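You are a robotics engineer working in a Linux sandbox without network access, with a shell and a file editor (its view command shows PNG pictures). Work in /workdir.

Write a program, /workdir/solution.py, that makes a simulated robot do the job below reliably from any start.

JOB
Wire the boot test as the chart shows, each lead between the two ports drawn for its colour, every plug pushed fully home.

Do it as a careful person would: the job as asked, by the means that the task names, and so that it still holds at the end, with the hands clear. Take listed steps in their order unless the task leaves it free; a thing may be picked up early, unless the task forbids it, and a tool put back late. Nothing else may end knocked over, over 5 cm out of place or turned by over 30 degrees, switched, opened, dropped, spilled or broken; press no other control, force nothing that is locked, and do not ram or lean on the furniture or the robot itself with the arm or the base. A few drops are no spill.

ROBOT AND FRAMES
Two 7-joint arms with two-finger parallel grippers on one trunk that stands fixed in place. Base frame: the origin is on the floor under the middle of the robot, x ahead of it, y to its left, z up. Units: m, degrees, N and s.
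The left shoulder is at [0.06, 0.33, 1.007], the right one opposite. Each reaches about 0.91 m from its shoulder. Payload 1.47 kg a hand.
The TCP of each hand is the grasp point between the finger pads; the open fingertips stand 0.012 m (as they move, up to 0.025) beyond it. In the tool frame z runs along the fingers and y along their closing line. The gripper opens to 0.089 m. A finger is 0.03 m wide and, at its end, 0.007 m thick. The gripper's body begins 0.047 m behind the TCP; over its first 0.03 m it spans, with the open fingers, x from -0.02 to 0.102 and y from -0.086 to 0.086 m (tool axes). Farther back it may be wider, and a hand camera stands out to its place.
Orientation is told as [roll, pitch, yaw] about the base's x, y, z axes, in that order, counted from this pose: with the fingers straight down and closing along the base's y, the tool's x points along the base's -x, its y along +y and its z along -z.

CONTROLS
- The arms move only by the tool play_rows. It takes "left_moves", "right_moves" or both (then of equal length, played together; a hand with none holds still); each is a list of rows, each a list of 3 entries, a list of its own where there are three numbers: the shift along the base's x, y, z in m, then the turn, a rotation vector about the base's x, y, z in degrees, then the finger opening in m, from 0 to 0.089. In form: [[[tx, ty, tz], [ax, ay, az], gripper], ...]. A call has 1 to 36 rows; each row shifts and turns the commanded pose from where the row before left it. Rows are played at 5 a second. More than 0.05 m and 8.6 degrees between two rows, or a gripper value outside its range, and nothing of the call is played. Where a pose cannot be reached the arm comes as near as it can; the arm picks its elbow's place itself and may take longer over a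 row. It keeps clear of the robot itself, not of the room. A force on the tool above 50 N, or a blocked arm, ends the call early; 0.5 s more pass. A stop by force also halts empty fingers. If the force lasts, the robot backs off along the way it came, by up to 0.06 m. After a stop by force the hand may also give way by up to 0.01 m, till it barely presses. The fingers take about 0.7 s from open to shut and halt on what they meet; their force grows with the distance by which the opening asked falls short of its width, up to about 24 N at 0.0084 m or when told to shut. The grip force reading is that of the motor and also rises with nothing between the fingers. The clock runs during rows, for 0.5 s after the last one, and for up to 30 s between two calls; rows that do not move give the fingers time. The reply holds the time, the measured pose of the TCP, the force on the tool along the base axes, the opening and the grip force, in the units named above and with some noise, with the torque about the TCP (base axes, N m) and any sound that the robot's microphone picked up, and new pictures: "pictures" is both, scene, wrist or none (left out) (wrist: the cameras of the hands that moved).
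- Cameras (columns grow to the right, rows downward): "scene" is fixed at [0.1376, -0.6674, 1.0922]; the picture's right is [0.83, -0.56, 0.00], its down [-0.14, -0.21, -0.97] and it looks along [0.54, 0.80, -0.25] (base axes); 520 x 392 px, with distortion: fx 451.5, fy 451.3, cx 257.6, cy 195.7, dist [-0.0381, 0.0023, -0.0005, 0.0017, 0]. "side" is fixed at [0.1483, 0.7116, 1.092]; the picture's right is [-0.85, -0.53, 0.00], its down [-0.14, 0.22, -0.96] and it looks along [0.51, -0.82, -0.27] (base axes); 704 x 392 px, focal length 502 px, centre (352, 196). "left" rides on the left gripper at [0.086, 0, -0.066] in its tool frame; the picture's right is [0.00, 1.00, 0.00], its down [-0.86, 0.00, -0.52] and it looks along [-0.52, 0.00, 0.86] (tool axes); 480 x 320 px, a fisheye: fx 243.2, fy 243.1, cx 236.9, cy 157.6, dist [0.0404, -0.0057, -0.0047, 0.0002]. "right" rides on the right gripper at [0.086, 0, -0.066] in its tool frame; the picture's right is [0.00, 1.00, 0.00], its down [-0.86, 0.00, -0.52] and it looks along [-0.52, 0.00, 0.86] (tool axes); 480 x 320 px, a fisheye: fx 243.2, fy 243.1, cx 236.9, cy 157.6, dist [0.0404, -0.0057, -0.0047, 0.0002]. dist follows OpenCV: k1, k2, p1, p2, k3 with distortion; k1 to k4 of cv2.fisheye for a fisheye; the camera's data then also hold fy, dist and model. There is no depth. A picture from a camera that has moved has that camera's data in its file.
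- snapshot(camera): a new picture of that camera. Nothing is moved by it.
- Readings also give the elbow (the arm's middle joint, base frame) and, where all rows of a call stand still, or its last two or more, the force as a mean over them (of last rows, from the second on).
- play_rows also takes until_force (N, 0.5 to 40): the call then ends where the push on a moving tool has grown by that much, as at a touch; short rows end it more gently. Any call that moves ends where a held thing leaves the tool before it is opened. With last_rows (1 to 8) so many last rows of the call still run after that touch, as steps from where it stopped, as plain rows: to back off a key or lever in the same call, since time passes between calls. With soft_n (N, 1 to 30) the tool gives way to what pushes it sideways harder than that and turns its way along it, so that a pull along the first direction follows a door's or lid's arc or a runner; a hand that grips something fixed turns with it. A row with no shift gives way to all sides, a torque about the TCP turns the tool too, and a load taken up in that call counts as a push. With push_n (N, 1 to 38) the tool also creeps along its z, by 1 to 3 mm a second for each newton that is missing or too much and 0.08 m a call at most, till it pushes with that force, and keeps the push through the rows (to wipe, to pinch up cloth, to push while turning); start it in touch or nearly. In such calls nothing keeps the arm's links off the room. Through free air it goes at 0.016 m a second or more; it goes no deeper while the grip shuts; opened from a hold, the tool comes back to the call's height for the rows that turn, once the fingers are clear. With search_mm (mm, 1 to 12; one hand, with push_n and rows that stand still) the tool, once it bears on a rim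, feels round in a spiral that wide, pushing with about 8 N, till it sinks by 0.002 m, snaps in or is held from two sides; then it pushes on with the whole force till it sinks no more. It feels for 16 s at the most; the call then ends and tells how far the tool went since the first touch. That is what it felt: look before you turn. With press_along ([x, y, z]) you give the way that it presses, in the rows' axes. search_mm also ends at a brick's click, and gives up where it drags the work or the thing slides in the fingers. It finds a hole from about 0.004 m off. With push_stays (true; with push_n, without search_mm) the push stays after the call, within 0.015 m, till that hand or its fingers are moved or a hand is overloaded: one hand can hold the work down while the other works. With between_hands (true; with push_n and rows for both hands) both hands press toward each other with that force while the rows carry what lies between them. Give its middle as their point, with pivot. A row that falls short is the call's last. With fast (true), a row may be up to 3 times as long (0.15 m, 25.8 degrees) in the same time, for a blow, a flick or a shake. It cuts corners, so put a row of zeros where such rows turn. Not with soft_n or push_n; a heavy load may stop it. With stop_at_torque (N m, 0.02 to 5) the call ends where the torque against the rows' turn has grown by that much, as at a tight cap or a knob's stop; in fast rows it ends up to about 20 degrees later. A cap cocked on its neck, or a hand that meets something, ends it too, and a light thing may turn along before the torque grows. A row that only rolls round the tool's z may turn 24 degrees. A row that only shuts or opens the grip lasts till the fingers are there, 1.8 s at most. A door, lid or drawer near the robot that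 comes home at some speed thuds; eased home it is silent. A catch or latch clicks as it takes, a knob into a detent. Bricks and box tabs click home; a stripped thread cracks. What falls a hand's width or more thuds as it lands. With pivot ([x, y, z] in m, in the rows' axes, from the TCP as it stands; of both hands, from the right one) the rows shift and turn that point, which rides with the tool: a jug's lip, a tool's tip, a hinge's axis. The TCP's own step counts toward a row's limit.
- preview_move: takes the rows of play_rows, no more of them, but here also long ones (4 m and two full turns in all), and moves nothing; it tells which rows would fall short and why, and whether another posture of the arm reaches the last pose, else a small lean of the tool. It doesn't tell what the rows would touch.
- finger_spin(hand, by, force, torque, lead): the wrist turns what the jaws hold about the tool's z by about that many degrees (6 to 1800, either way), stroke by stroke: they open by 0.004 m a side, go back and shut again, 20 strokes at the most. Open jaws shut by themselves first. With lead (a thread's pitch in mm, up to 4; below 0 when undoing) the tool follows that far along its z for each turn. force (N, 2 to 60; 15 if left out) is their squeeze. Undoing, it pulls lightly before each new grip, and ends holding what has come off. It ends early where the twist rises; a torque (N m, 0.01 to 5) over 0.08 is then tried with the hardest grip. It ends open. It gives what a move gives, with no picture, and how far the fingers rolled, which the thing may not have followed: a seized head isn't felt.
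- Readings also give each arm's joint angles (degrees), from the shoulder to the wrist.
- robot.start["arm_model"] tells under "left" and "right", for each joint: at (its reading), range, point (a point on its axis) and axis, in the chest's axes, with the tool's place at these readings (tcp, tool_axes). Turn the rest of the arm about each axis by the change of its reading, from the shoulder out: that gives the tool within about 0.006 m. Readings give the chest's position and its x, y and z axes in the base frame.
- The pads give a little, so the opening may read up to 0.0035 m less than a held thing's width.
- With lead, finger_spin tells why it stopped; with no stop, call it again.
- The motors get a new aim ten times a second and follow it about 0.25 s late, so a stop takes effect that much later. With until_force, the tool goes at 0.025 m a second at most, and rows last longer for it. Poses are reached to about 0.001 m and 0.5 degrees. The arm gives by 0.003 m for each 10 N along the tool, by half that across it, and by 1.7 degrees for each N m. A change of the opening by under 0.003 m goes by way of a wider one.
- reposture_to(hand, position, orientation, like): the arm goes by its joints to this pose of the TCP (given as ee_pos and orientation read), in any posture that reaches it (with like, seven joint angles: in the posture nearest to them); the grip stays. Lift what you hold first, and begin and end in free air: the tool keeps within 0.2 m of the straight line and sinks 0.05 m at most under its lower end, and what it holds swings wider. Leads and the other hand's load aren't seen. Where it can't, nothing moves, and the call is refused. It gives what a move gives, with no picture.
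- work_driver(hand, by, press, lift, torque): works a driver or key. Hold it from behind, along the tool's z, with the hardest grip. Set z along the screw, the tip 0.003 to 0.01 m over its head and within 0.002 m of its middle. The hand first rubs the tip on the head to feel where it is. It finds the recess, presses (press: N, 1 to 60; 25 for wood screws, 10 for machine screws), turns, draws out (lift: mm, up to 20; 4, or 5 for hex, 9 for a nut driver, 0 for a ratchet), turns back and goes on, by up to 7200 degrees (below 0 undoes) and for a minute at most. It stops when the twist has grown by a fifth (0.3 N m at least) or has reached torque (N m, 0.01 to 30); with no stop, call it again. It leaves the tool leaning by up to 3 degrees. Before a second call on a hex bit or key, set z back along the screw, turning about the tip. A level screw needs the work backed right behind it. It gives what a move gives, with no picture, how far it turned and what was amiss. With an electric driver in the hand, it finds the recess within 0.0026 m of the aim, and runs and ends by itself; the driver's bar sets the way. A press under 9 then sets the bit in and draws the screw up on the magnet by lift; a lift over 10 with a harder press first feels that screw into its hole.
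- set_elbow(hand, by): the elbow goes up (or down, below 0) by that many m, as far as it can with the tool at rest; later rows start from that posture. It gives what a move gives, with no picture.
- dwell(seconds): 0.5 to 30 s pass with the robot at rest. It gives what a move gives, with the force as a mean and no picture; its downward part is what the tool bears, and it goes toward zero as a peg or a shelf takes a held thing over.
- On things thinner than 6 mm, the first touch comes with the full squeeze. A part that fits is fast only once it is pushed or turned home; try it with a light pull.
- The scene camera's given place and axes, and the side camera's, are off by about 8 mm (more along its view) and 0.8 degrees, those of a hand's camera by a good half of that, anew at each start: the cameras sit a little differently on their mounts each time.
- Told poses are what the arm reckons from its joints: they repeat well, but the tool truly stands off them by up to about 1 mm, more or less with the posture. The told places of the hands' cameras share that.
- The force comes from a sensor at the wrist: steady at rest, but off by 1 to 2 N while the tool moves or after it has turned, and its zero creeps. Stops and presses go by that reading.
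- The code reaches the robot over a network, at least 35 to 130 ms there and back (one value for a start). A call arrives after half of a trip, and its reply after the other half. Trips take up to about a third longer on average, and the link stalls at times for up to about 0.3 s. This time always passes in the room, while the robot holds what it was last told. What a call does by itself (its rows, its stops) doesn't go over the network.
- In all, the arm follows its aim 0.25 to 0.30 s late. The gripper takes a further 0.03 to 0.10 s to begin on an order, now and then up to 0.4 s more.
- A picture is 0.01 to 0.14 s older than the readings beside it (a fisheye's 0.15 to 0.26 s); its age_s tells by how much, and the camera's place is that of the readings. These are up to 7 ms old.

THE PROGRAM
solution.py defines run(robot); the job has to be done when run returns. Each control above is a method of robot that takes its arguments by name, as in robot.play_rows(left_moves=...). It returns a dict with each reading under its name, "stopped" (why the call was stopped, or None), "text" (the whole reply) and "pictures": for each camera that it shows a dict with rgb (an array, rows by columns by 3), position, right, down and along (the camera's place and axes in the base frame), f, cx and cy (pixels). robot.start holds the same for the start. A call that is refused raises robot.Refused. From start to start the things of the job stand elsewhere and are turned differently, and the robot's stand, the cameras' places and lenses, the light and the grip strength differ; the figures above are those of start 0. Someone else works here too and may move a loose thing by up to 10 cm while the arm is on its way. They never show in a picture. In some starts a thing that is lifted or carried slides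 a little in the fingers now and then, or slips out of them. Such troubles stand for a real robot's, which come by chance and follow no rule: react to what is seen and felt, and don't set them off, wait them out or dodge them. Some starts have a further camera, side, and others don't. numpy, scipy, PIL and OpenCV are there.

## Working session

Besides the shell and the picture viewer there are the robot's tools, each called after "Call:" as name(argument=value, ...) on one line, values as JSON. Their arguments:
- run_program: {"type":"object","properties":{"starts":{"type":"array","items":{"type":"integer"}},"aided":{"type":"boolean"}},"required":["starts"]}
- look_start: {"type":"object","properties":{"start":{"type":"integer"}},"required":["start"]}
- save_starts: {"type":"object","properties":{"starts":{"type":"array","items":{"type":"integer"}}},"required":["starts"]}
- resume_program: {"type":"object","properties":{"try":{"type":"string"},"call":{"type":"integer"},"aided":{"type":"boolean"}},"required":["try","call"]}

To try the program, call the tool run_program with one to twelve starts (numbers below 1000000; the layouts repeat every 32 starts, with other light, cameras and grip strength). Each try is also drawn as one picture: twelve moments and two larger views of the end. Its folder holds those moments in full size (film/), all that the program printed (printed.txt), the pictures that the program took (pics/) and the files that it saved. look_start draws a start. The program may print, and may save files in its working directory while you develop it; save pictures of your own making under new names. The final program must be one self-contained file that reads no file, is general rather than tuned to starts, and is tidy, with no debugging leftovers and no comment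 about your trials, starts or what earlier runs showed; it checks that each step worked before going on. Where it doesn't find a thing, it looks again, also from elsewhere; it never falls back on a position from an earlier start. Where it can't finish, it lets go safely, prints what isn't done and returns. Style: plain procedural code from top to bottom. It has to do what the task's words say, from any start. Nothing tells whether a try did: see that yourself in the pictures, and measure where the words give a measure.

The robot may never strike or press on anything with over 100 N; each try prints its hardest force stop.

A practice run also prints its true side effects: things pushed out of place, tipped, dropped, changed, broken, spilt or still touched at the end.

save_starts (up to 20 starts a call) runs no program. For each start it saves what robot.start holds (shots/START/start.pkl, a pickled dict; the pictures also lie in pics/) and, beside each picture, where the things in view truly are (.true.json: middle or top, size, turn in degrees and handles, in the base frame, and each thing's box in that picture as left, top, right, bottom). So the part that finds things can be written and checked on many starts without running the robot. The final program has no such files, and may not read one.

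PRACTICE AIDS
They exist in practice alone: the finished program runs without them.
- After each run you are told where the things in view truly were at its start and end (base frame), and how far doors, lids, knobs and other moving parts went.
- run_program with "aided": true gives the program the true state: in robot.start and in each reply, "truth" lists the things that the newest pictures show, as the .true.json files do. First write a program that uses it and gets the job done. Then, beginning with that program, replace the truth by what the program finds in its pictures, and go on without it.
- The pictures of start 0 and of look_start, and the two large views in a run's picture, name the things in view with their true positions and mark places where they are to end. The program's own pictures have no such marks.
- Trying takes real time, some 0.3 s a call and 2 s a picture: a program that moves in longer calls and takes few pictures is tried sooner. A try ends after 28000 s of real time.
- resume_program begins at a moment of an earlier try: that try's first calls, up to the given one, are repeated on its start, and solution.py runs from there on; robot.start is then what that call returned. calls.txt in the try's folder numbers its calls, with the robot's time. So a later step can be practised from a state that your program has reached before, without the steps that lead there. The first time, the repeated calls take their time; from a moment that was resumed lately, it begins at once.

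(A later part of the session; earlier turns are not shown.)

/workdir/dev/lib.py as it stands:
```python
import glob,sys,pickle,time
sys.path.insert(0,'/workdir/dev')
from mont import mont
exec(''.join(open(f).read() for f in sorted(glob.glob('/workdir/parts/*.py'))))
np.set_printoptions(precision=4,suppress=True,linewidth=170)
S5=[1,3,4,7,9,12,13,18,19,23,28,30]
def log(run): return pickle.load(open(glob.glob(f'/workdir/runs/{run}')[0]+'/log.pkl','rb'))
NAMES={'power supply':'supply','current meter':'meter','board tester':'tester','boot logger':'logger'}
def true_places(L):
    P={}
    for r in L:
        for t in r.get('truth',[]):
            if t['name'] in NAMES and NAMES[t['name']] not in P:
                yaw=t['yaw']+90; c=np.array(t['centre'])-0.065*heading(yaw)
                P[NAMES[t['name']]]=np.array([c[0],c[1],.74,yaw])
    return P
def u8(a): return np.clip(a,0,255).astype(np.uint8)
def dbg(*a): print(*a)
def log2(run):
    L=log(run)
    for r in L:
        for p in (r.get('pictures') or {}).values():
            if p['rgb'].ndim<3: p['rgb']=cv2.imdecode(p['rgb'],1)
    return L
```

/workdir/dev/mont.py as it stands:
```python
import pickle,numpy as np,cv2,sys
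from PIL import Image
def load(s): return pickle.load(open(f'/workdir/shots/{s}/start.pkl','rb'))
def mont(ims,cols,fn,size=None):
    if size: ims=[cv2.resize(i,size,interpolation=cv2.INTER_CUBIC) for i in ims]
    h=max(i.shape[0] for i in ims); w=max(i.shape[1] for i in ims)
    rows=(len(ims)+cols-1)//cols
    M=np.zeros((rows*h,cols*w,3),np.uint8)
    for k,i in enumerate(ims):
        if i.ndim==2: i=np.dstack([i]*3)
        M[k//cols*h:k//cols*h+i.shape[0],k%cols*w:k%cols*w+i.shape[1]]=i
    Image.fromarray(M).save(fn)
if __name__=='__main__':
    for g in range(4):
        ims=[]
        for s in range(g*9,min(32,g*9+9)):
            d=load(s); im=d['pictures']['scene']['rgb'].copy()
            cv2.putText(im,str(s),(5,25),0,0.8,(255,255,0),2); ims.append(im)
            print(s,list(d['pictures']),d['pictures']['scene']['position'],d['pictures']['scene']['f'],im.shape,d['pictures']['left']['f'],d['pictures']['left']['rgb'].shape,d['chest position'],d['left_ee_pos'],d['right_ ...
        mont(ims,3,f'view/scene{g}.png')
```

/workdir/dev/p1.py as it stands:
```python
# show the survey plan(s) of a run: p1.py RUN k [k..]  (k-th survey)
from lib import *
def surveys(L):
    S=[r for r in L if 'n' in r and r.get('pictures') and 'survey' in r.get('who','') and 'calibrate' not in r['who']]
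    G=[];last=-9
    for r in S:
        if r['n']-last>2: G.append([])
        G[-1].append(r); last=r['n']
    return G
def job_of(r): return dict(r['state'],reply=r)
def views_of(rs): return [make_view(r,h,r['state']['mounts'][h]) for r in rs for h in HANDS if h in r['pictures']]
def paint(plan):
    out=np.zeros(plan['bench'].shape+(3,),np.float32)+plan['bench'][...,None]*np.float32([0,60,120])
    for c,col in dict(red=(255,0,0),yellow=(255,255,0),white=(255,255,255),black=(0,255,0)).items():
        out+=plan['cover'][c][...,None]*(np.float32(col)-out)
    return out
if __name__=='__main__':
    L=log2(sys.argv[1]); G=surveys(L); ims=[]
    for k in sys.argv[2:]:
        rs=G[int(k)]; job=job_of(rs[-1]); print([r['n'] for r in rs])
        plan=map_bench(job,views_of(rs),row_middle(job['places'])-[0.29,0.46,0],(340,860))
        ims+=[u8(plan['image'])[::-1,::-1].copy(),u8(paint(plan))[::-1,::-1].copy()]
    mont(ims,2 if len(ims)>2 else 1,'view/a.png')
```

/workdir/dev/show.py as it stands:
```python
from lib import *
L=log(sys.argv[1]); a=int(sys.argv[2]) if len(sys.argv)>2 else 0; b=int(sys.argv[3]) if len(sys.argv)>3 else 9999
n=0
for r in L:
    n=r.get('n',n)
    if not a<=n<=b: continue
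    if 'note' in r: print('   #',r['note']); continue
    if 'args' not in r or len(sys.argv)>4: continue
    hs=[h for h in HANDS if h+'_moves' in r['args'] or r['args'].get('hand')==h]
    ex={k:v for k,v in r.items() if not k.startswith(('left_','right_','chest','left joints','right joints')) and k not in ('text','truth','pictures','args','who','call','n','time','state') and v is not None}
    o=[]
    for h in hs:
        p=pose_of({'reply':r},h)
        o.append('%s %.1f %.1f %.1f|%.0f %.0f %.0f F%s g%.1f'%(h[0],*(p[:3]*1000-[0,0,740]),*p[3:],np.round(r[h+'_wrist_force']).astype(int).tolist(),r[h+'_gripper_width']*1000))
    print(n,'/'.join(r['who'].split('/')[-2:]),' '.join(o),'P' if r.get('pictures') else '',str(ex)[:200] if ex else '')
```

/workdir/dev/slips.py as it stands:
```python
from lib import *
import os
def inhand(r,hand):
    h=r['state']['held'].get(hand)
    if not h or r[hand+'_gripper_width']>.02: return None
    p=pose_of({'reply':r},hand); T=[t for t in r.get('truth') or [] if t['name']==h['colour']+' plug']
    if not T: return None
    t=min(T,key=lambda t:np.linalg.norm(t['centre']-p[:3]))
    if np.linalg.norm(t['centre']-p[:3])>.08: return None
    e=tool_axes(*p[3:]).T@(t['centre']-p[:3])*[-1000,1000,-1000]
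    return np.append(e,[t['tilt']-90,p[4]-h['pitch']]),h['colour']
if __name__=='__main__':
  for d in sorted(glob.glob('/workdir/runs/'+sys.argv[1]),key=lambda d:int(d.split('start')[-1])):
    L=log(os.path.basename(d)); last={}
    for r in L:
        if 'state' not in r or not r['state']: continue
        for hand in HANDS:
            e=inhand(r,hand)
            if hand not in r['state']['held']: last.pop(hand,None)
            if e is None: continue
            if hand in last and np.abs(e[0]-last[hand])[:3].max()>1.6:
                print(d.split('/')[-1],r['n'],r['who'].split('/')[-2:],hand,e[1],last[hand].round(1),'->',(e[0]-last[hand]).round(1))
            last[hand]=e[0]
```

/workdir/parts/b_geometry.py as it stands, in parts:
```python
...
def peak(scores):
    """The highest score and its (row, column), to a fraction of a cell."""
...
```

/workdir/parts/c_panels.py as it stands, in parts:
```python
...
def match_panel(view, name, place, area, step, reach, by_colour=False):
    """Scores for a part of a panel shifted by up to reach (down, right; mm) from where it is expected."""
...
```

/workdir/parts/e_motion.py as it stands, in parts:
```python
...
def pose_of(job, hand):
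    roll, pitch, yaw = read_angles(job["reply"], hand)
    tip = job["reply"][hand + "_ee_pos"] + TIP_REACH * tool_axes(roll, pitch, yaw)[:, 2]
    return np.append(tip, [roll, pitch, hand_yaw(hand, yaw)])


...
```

```bash
cd /workdir
python dev/show.py 010_start7 56 62 | cut -c1-330; python dev/show.py 010_start7 148 177 | cut -c1-230 | grep -v take/; python dev/show.py 010_start9 83 999 notes | grep -v -e close -e landed -e inhand -e pushed | cut -c1-200; python dev/p1.py 010_start9 4 5 6 7
```

```text
56 line_up/move r 629.1 -11.5 39.3|-0 0 0 F[0, 0, 1] g12.8  
57 look/move r 657.4 -11.0 38.9|0 -0 0 F[0, 0, 1] g12.8 P 
   # inhand right meter IN [0.0, -0.0, 0.0] [-0.3, 1.0, -0.0] -90.0 90 0.0128
58 plug_in/push_home r 671.5 -11.5 39.6|1 0 0 F[-3, 7, -1] g12.8  
   # pushed 7.4749  [-2.7, 6.8, -0.7]
59 plug_in/push_home r 674.0 -12.8 39.7|1 -0 0 F[-6, 7, -1] g12.8  {'right hand out of reach, approached as far as the arm can': 'row 1, 2, 3, 4, 5, 6, 7 (row 1: joint 1 at its end (1 is at the shoulder); short by 0.0 m and 0.0 degrees)', 'the right tool went since t
   # SEARCHED 4.9783  out of reach, approached as far as the arm can: row 1, 2, 3, 4, 5, 6, 7 (row 1: joint 1 at its end (1 is at the shoulder); short by 0.0 m and 0.0 degrees)
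right joints allow a turn about the tool's z of: [300.0, -40.0]
the right tool went since the first touch: [0.0013, -0.0015, 0.0]
chest position: [0.0, 0.0001, 1.007]
chest axes: [[1.0, 0.0, 0.0001], [0.0, 1.0, -0.0002], [-0.0001, 0.0002, 1.0]]
60 push_home/move r 638.6 -19.4 39.4|1 -0 -1 F[0, 0, 0] g12.8  
61 push_home/move r 634.9 -12.7 40.0|1 -0 0 F[0, 0, -1] g12.8  
62 raise_hands/move r 634.4 -12.6 79.2|1 -0 0 F[0, 0, 0] g12.4  
   # berth 0.2698 {'right': [0.602, -0.011, 0.744, 0.0, 0.0, 0.0]}
148 look/move l 574.3 -57.6 108.8|-0 8 -0 F[0, 0, 0] g88.8 r 574.2 -267.2 109.5|-0 8 0 F[0, 0, 0] g88.8 P 
149 look/move l 573.9 87.7 109.6|0 8 20 F[0, 0, 0] g88.8 r 573.8 -411.5 109.8|0 8 -20 F[0, 0, -1] g88.8 P 
   # lead white [([-183.0, 10.0], 89, 0.87), ([-183.0, -309.0], -89, 0.79)] {'l': ([0.0, 0.0], 0, 0, 32), 'r': ([0.0, 0.0], 0, 0, -18)}
   # lead black [([-188.0, 158.0], 86, 0.81), ([-224.0, -316.0], -95, 0.79)] {'l': ([0.0, 0.0], 0, 0, -18), 'r': ([0.0, 0.0], 0, 0, -18)}
   # hinder [('white', 'black')] cross []
   # HANDLE white ()
150 look/move l 515.4 -37.9 64.5|-0 0 89 F[0, 0, 0] g50.0 P 
   # close left [([0.5169, -0.0314, 0.7443], np.float64(88.7), 0.89)] ([0.0, 0.0, 89.0], 0, 0.029)
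153 <genexpr>/take l 517.9 -37.8 0.1|-0 0 89 F[-1, 1, 5] g29.1  
   # landed [1.139, -0.4858, 0.7587]
155 look/move r 516.5 -344.9 64.1|0 0 -89 F[0, 1, -1] g50.0 P 
   # close right [([0.5169, -0.3513, 0.7443], np.float64(-89.9), 0.89)] ([0.0, 0.0, -90.0], 0, 0.029)
158 <genexpr>/take r 518.0 -345.5 -0.7|-0 -0 -90 F[-2, -2, 6] g29.1  
   # landed [1.0148, -0.2704, -0.0413]
160 raise_hands/move l 517.1 -37.2 47.0|-0 0 89 F[0, 0, 0] g17.2 r 517.4 -345.0 46.7|-0 0 -90 F[0, 1, 0] g16.8  
161 lift_clear/move l 516.1 -38.6 49.7|-0 0 89 F[0, 0, 0] g16.8 r 518.6 -345.3 48.9|-0 0 -90 F[0, 0, 0] g16.8  
162 raise_hands/move l 516.3 -38.2 108.8|-0 0 89 F[0, 0, -1] g16.8 r 519.0 -345.5 109.8|-0 0 -90 F[0, 0, 0] g16.8  
163 line_up/move l 576.3 -161.9 112.3|-0 0 10 F[0, 0, 0] g17.2 r 597.0 -332.3 82.4|-0 0 -0 F[0, -1, 1] g17.2  
164 line_up/move l 580.3 -161.1 104.3|-0 0 10 F[0, 0, 0] g17.2 r 606.7 -331.8 67.6|-0 0 0 F[-1, -1, 1] g17.2  {'left hand out of reach, approached as far as the arm can': 'row 1 (row 1: the arm is stretched; short by 0.01 m and 0.
165 line_up/move l 582.6 -160.6 98.1|-0 0 10 F[1, 1, -1] g17.2 r 613.3 -331.3 57.2|-0 0 0 F[-1, 0, 1] g17.2  {'left hand out of reach, approached as far as the arm can': 'row 1 (row 1: the arm is stretched; short by 0.008 m and 0.
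166 line_up/move l 587.7 -159.7 89.7|-0 -0 10 F[0, 0, -1] g17.2 r 619.5 -332.3 46.8|0 -0 -0 F[-1, 0, 1] g17.2  {'left hand out of reach, approached as far as the arm can': 'row 1 (row 1: the arm is stretched; short by 0.011 m and 
167 raise_hands/move l 587.9 -160.0 79.7|-0 -0 10 F[0, 0, 0] g17.2 r 619.9 -332.5 79.1|0 -0 -0 F[0, -1, 1] g17.2  
   # berth 0.0933 {'left': [0.49, -0.076, 0.741, 0.0, 0.0, 114.0], 'right': [0.612, -0.35, 0.741, 0.0, 0.0, -66.0]}
168 set_down/move l 490.1 -75.1 79.3|-0 -0 114 F[0, 0, 0] g17.2 r 611.2 -350.3 78.9|0 0 -66 F[0, 0, 1] g16.8  
169 set_down/move l 489.6 -77.0 19.3|-0 0 114 F[0, 0, 0] g17.2 r 611.8 -350.5 18.5|0 0 -66 F[0, 0, 0] g16.8  
170 plug_in/set_down l 490.9 -76.3 1.5|-0 0 114 F[0, 0, 0] g17.2 r 612.2 -349.8 0.9|0 0 -66 F[0, -1, 0] g16.8  
171 release/grip l 490.9 -76.3 1.5|-0 0 114 F[0, 0, 0] g26.8  
172 release/move l 490.2 -76.1 70.9|-0 0 114 F[0, 0, 0] g26.8  
173 release/grip r 612.0 -350.0 1.1|-0 0 -66 F[0, 0, 0] g26.8  
174 release/move r 612.8 -349.8 71.3|-0 0 -66 F[0, 0, 0] g26.8  
175 unwind/move l 494.0 7.7 225.6|0 -10 0 F[0, 0, 0] g26.8 r 493.8 -332.1 224.0|-0 -10 -0 F[0, -1, 1] g26.8  
176 unwind/reposture r 494.6 -332.1 224.2|-0 -10 -0 F[0, -1, 1] g26.8  
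177 look/move l 573.8 -56.6 109.1|-0 8 -0 F[1, 0, 0] g88.8 r 573.2 -267.4 109.2|0 8 0 F[0, -1, 1] g88.8 P 
   # lead yellow [([-204.0, -52.0], 105, 0.8), ([-143.0, -357.0], -76, 0.81)] {'l': ([21.0, 0.0], 0, 0, 10), 'r': ([0.0, 0.0], 0, 0, -18)}
   # lead white [([-166.0, -54.0], 102, 0.89), ([-97.0, -363.0], -78, 0.87)] {'l': ([0.0, 0.0], 0, 0, 32), 'r': ([0.0, 0.0], 0, 0, -18)}
   # lead black [([-222.0, -78.0], 95, 0.84), ([-192.0, -553.0], -87, 0.81)] {'l': ([0.0, 0.0], 0, 0, -18), 'r': ([0.0, 0.0], 0, 0, -18)}
   # hinder [('white', 'black'), ('white', 'yellow')] cross []
   # HANDLE white ()
   # berth 0.5394 {'left': [0.509, -0.218, 0.741, 0.0, 0.0, 0.0]}
   # lead yellow [([-205.0, -52.0], 104, 0.77), ([-143.0, -357.0], -76, 0.82)] {'l': ([21.0, 0.0], 0, 0, 10), 'r': ([0.0, 0.0], 0, 0, -18)}
   # lead white [([-142.0, -166.0], 36, 0.82)] {'l': ([0.0, 0.0], 0, 0.004, 56)}
   # lead black [([-222.0, -78.0], 96, 0.84), ([-192.0, -553.0], -86, 0.81)] {'l': ([0.0, 0.0], 0, 0, -18), 'r': ([0.0, 0.0], 0, 0, -18)}
   # hinder [('white', 'black'), ('white', 'yellow'), ('yellow', 'white')] cross [('white', 'yellow'), ('yellow', 'white')]
   # HANDLE black ()
   # lead yellow [([-204.0, -50.0], 104, 0.76), ([-143.0, -357.0], -76, 0.81)] {'l': ([-11.0, 0.0], 0, 0, 0), 'r': ([0.0, 0.0], 0, 0, -18)}
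   # lead white [([-142.0, -165.0], 36, 0.81)] {'l': ([0.0, 0.0], 0, 0.004, 62)}
   # hinder [('white', 'yellow'), ('yellow', 'white')] cross [('white', 'yellow'), ('yellow', 'white')]
   # HANDLE yellow ('white',)
   # berth 0.1564 {'left': [0.426, 0.064, 0.742, 0.0, 0.0, 90.0], 'right': [0.426, -0.237, 0.742, 0.0, 0.0, -90.0]}
   # lead yellow [([-223.0, 108.0], 89, 0.7), ([-224.0, -204.0], -90, 0.78)] {'l': ([0.0, 0.0], 0, 0, -18), 'r': ([0.0, 0.0], 0, 0, -18)}
   # lead white [([-157.0, -140.0], 49, 0.82)] {}
   # hinder [] cross []
   # HANDLE yellow ()
   # lead white [([-157.0, -140.0], 49, 0.82)] {}
   # hinder [] cross []
   # cpu 27.7113
[113, 114]
[142, 143]
[164, 165]
[194, 195]
```

View /workdir/view/a.png

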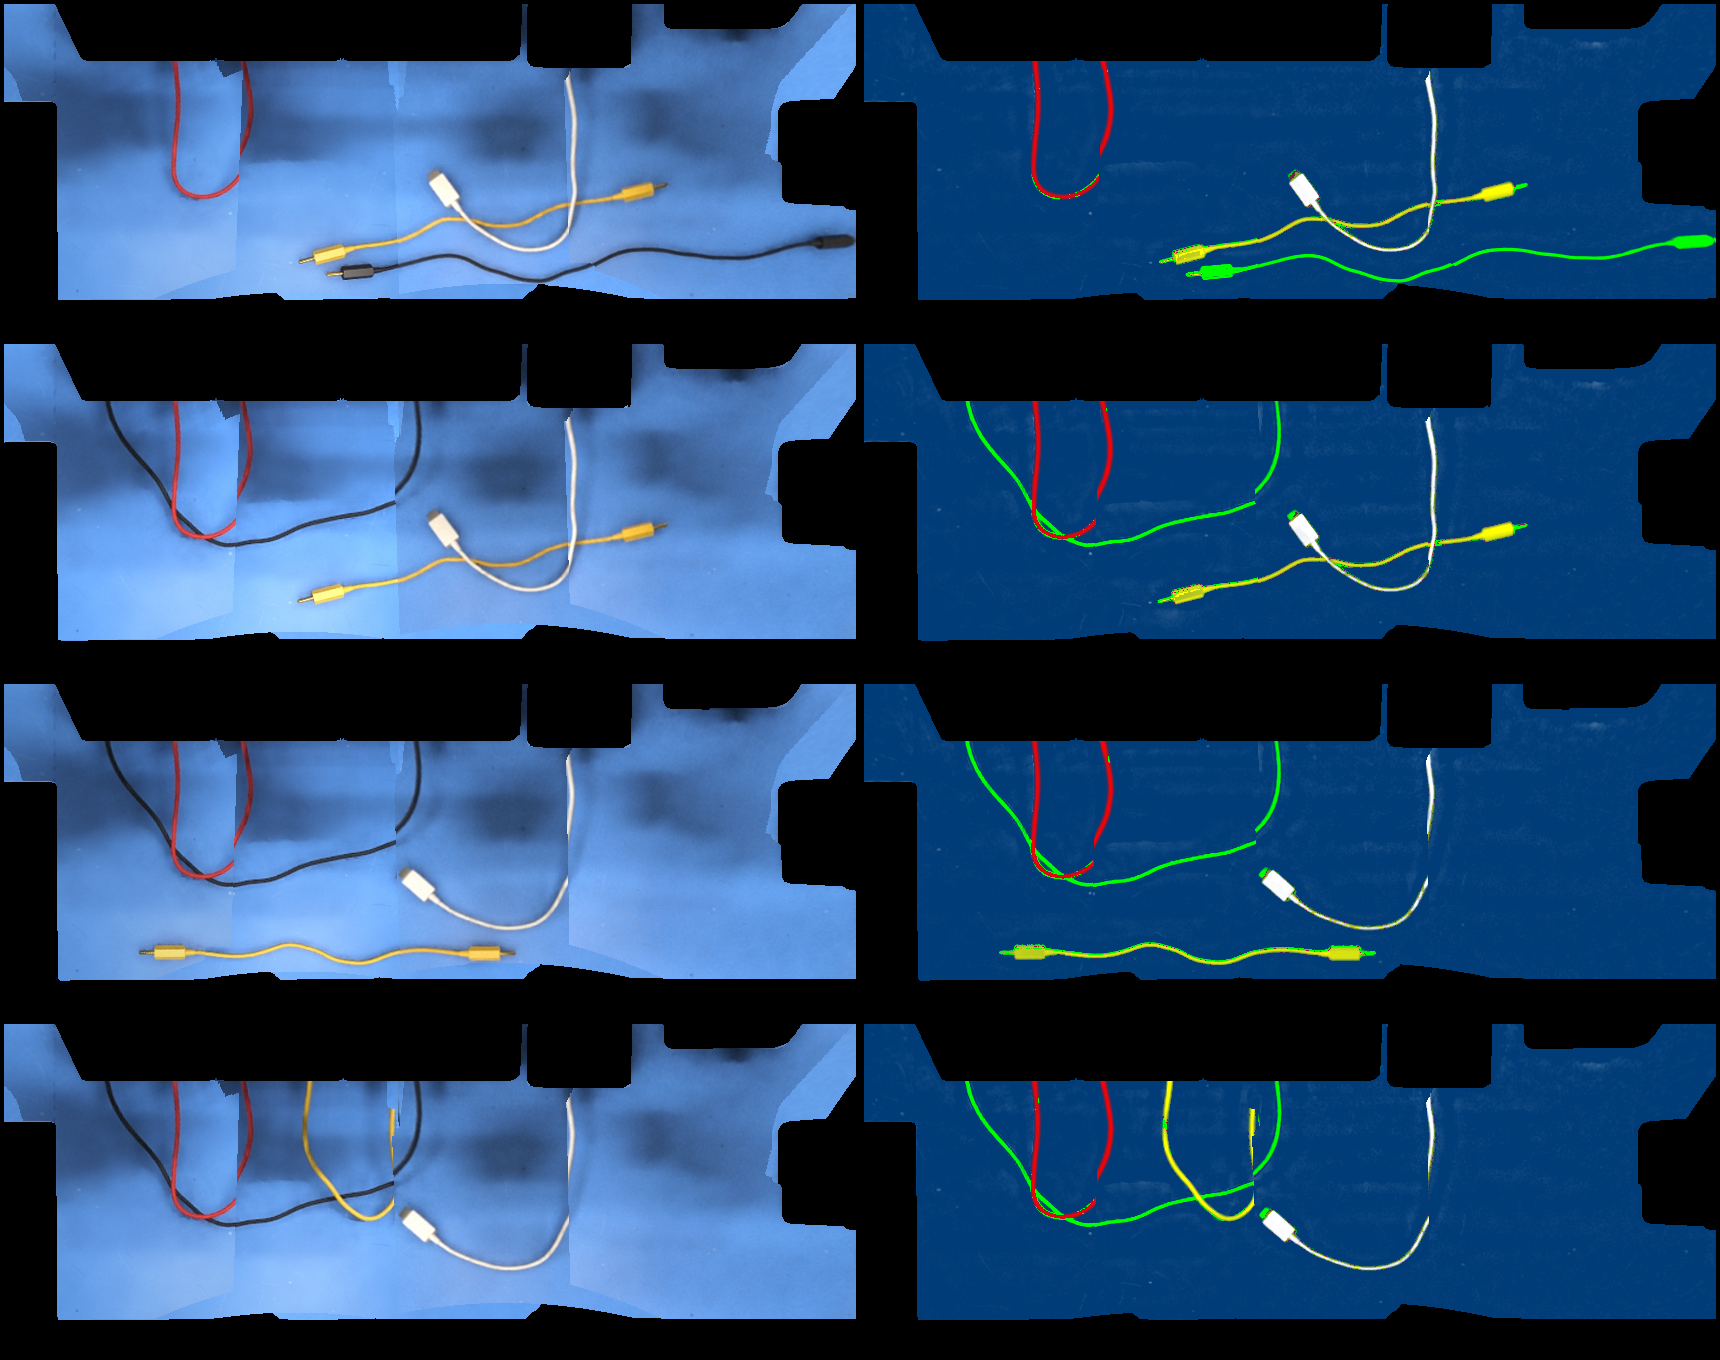

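```bash
cd /workdir && python - <<'EOF'
import sys; sys.path.insert(0,'/workdir/dev')
from lib import *
L=[r for r in log('010_start7') if 'n' in r]
m=L[0]['arm_model']
for h in HANDS: print(h,{k:np.round(v,3).tolist() for k,v in m[h].items()})
for r in L[2:4]+L[8:10]+L[15:16]+L[22:25]+L[30:34]+L[39:40]+L[44:49]+L[54:60]:
    p=pose_of({'reply':r},'right'); print(r['n'],r['who'][-22:],(p*[1000,1000,1000,1,1,1]).round().astype(int),np.round(r['right_joint angles']).astype(int),r.get("right joints allow a turn about the tool's z of"))
EOF
python - <<'EOF'
import sys; sys.path.insert(0,'/workdir/dev')
from lib import *
for s in range(12):
    for r in log(f'010_start{s}'):
        for k,v in r.items():
            if 'out of reach' in k and not (s==7 and 'line_up' in r['who']): print(s,r['n'],r['who'][-30:],k[:5],v[:90])
EOF
```

```text
7 59 handle/plug_in/push_home right row 1, 2, 3, 4, 5, 6, 7 (row 1: joint 1 at its end (1 is at the shoulder); short by 0.0 m Traceback (most recent call last):
  File "<stdin>", line 5, in <module>
    return _wrapfunc(a, 'round', decimals=decimals, out=out)
    return _wrapit(obj, method, *args, **kwds)
    result = getattr(arr, method)(*args, **kwds)
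numpy._core._exceptions._UFuncOutputCastingError: Cannot cast ufunc 'multiply' output from dtype('float64') to dtype('bool') with casting rule 'same_kind'
```

```bash
cd /workdir && python - <<'EOF'
import sys; sys.path.insert(0,'/workdir/dev')
from lib import *
L=[r for r in log('010_start7') if 'n' in r]
m=L[0]['arm_model']
for h in HANDS: print(h,m[h] if h=='right' else m[h]['range'])
for r in L[2:4]+L[8:10]+L[15:16]+L[22:25]+L[30:34]+L[39:40]+L[44:49]+L[54:60]:
    p=pose_of({'reply':r},'right'); print(r['n'],r['who'][-22:],(p*[1000,1000,1000,1,1,1]).round().astype(int),np.round(r['right_joint angles']).astype(int),r.get("right joints allow a turn about the tool's z of"))
for h in HANDS:
    J=np.array([r[h+'_joint angles'] for s in range(12) for r in log(f'010_start{s}') if r.get('n',0)>2])
    print(h,J.min(0),J.max(0))
EOF
```

```text
left [[-175.0, 175.0], [-116.0, 118.0], [-175.0, 175.0], [-3.0, 181.0], [-175.0, 175.0], [-95.0, 178.0], [-175.0, 175.0]]
right {'at': [73.77, -41.43, -41.43, 123.65, -25.9, 89.98, -139.55], 'range': [[-175.0, 175.0], [-116.0, 118.0], [-175.0, 175.0], [-3.0, 181.0], [-175.0, 175.0], [-95.0, 178.0], [-175.0, 175.0]], 'point': [[0.06, -0.33, 0.0], [0.06, -0.33, 0.0], [0.0058, -0.5162, 0.2197], [0.0474, -0.4975, 0.2457], [0.3306, -0.3016, 0.3145], [0.3306, -0.3016, 0.3145], [0.3883, -0.2524, 0.2174]], 'axis': [[0.0, 0.0, 1.0], [-0.9602, 0.2794, 0.0], [-0.1849, -0.6354, 0.7498], [-0.5812, 0.6859, 0.4379], [0.7622, 0.6474, -0.0025], [-0.6474, 0.7622, 0.0012], [-0.0025, -0.0005, -1.0]], 'slides': [False, False, False, False, False, False, False], 'tcp': [0.3879, -0.2525, 0.0676], 'tool_axes': [[-1.0, 0.0018, 0.0025], [0.0018, 1.0, -0.0005], [-0.0025, -0.0005, -1.0]]}
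2 reposture [ 420 -200  995    0  -10    0] [  32  -27   -8  136   -9   62 -152] None
3 e/find_meter/look/move [ 420 -170  965    0  -25    0] [  29  -33    0  151  -19   41 -138] [360.0, -70.0]
8 survey/look/move [ 575 -264  849    0    8    0] [ -18   24   28  103  -11   64 -165] [360.0, -10.0]
9 survey/look/move [ 576 -410  849    0    8  -20] [ -28   23   21  103   -7   63 -164] [360.0, -10.0]
15 look_closely/look/move [ 485 -338  806   26    0 -106] [-61  -7  58 159 -30   0 -46] [300.0, -150.0]
22 clear/raise_hands/move [ 515 -347  850   26    0 -111] [-108   21  106  146  -66   29  -18] [200.0, -160.0]
23 handle/set_down/move [ 479 -353  850    0    0  -94] [-93  36  96 133 -43  59 -57] [260.0, -130.0]
24 handle/set_down/move [ 479 -354  765    0    0  -94] [-79  37  76 136 -52  48 -52] [260.0, -130.0]
30 unwind/move [ 495 -330  964    0  -10    0] [ -94   55  116  128  -54   78 -139] [350.0, -40.0]
31 unwind/reposture [ 495 -329  964    0  -10    0] [  30  -18  -28  132  -10   54 -172] None
32 survey/look/move [ 574 -264  849    0    8    0] [ 128  -56  -99  100  -52   83 -139] [340.0, -40.0]
33 survey/look/move [ 575 -410  849    0    8  -20] [ 113  -56 -100   99  -51   82 -136] [340.0, -40.0]
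39 look_closely/look/move [ 641 -198  806   16    0  -80] [ 136  -47 -115  110  -64   46  -47] [250.0, -130.0]
44 clear/raise_hands/move [ 657 -198  788   16    0  -79] [ 139  -50 -118  106  -66   46  -48] [250.0, -130.0]
45 handle/lift_clear/move [ 609 -198  789   16    0  -79] [ 133  -44 -115  118  -67   41  -44] [250.0, -130.0]
46 clear/raise_hands/move [ 610 -199  849   16    0  -79] [ 127  -40 -106  117  -59   46  -49] [250.0, -130.0]
47 e/plug_in/line_up/move [ 579 -103  851    0    0  -10] [ 148  -55 -102   98  -56   75 -113] [310.0, -60.0]
48 e/plug_in/line_up/move [ 608 -104  806    0    0  -10] [ 153  -60 -108   92  -59   74 -115] [300.0, -60.0]
54 /line_up/make_way/move [ 608 -104  806    0    0  -10] [ 152  -60 -108   92  -59   74 -115] None
55 e/plug_in/line_up/move [599 -11 824   0   0   0] [ 167  -63 -108   81  -60   78 -120] [300.0, -60.0]
56 e/plug_in/line_up/move [629 -11 779   0   0   0] [ 172  -69 -112   73  -63   77 -123] [300.0, -50.0]
57 in/push_home/look/move [657 -11 779   0   0   0] [ 175  -73 -110   63  -66   80 -127] [300.0, -50.0]
58 ndle/plug_in/push_home [672 -12 780   1   0   0] [ 176  -84  -92   57  -84   91 -128] [300.0, -40.0]
59 ndle/plug_in/push_home [674 -13 780   1   0   0] [ 176  -84  -92   56  -84   90 -129] [300.0, -40.0]
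left [ -38.7  -42.9 -124.7   16.4  -64.2  -15.2 -175.8] [150.3  74.8  59.1 158.9  47.7  89.2  -2.2]
right [-135.2  -85.3 -123.2   39.7  -89.8  -10.4 -176.5] [175.6  66.2 131.9 161.   64.5 103.5 -17.6]
```

```bash
cd /workdir
cat > dev/jumps.py <<'EOF'
# leads that moved while no hand was near
from lib import *
import os
for d in sorted(glob.glob('/workdir/runs/'+sys.argv[1]),key=lambda d:int(d.split('start')[-1])):
    L=log(os.path.basename(d)); pos={}; touched=set()
    for r in L:
        if r.get('note','').startswith('HANDLE'): cur=r['note'].split()[1]
        if 'n' not in r: continue
        for h in (r.get('state') or {}).get('held',{}).values(): pos.pop(h['colour'],None); touched.add(h['colour'])
        for t in r.get('truth') or []:
            if t['name'].endswith(' lead'):
                c=t['name'].split()[0]; p=np.array(t['centre'])*1000
                if c in pos and np.abs(p-pos[c][0]).max()>(25 if c in touched else 10): print(d.split('/')[-1],pos[c][1],r['n'],r['who'][-30:],'cur',cur if r['n']>9 else '',c,(p-pos[c][0]).round())
                pos[c]=p,r['n']
EOF
python dev/jumps.py '010_*'; python dev/show.py 010_start5 93 96 notes | cut -c1-200;  python dev/show.py 010_start6 39 46 notes | cut -c1-200
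cat > /tmp/t.py <<'EOF'
import sys; sys.path.insert(0,'/workdir/dev')
from p1 import *
R={}
for s in range(12):
    L=log2(f'010_start{s}')
    for r in L:
        if r.get('pictures') and 'push_home' in r.get('who',''):
            v=views_of([r])[0]; job=job_of(r); h=job['held'][v['hand']]; name,right=PORTS[h['port']]
            sc=match_panel(v,name,job['places'][name],(right,44,6,10),.4,(6,6)); a,cell=peak(sc)
            R.setdefault(h['port'],[]).append([a,*(.4*(cell-np.array(sc.shape)//2))])
for k,v in R.items(): v=np.array(v); print(k,np.sort(v[:,0]).round(2),np.median(v[:,1:],0).round(1),np.abs(v[:,1:]).max(0).round(1))
EOF
python /tmp/t.py
```

```text
010_start9 153 154 le/lift_clear/raise_hands/move cur yellow white [ 0.  2. 32.]
010_start9 155 156 le/lift_clear/raise_hands/move cur yellow white [  0.   9. -34.]
   # lead white [([-223.0, 4.0], 120, 0.76), ([-74.0, -271.0], -59, 0.85)] {'l': ([-11.0, 0.0], 0, 0, 50), 'r': ([0.0, 0.0], 0, 0, -18)}
   # lead black [([-221.0, 69.0], 99, 0.85), ([-176.0, -405.0], -85, 0.82)] {'l': ([0.0, 0.0], 0, 0, -18), 'r': ([0.0, 0.0], 0, 0, -18)}
   # hinder [('white', 'black')] cross [('white', 'black')]
   # HANDLE white ()
   # close left [([0.4265, 0.0163, 0.7448], np.float64(117.9), 0.68)] None
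   # MISS left
   # lead white [([-224.0, 4.0], 120, 0.77), ([-75.0, -271.0], -58, 0.85)] {'r': ([0.0, 0.0], 0, 0, -18)}
   # lead black [([-221.0, 69.0], 99, 0.84), ([-177.0, -405.0], -84, 0.82)] {'l': ([0.0, 0.0], 0, 0, -18), 'r': ([0.0, 0.0], 0, 0, -18)}
   # hinder [('black', 'white'), ('white', 'black')] cross [('white', 'black')]
   # HANDLE white ()
   # lead red [([-116.0, 112.0], 83, 0.81), ([-156.0, -198.0], -95, 0.77)] {'l': ([0.0, 0.0], 0, 0, -18), 'r': ([0.0, 0.0], 0, 0, -18)}
   # lead white [([-76.0, 83.0], 95, 0.86), ([-49.0, -228.0], -78, 0.87)] {'l': ([0.0, 0.0], 0, 0, 32), 'r': ([11.0, 0.0], 0, 0, 6)}
   # lead black [([-216.0, 104.0], 90, 0.77), ([-219.0, -370.0], -89, 0.81)] {'l': ([0.0, 0.0], 0, 0, -18), 'r': ([0.0, 0.0], 0, 0, -18)}
   # hinder [('red', 'black'), ('red', 'white'), ('white', 'black'), ('white', 'red')] cross []
   # HANDLE white ('red',)
   # close left [([0.5709, 0.1492, 0.7447], np.float64(92.9), 0.87)] ([0.0, 0.0, 93.0], 0, 0.029)
   # landed [0.8803, -0.0154, -0.1328]
   # close right [([0.5988, -0.1668, 0.7447], np.float64(-80.3), 0.74)] None
   # MISS right
meter OUT [0.75 0.82 0.82 0.82 0.82 0.83 0.84 0.84 0.85 0.86 0.86 0.87 0.93] [-0.  -0.2] [1.  1.5]
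tester + [0.5  0.61 0.63 0.67 0.71 0.72 0.72 0.73 0.74 0.74 0.77 0.78] [ 0.  -0.5] [1.3 0.8]
supply + [0.58 0.66 0.68 0.69 0.69 0.7  0.7  0.7  0.72 0.75 0.76 0.76] [ 0.1 -0.3] [1.6 0.8]
meter IN [0.71 0.75 0.79 0.84 0.84 0.85 0.85 0.86 0.86 0.86 0.87 0.88 0.88] [ 0.3 -0.4] [1.  1.2]
tester DATA [0.92 0.93 0.94 0.95 0.95 0.95 0.95 0.95 0.97 0.97] [-0.2 -0.2] [1.3 1. ]
logger DATA [0.04 0.22 0.9  0.91 0.92 0.93 0.93 0.93 0.95 0.96 0.96 0.97 0.97] [ 0.5 -0.2] [6. 6.]
supply - [0.64 0.71 0.72 0.72 0.74 0.75 0.76 0.76 0.76 0.79] [-0.1 -0.3] [1.4 0.6]
tester - [0.41 0.42 0.44 0.46 0.54 0.54 0.56 0.58 0.61 0.65] [0.2 0.1] [0.5 0.9]
```

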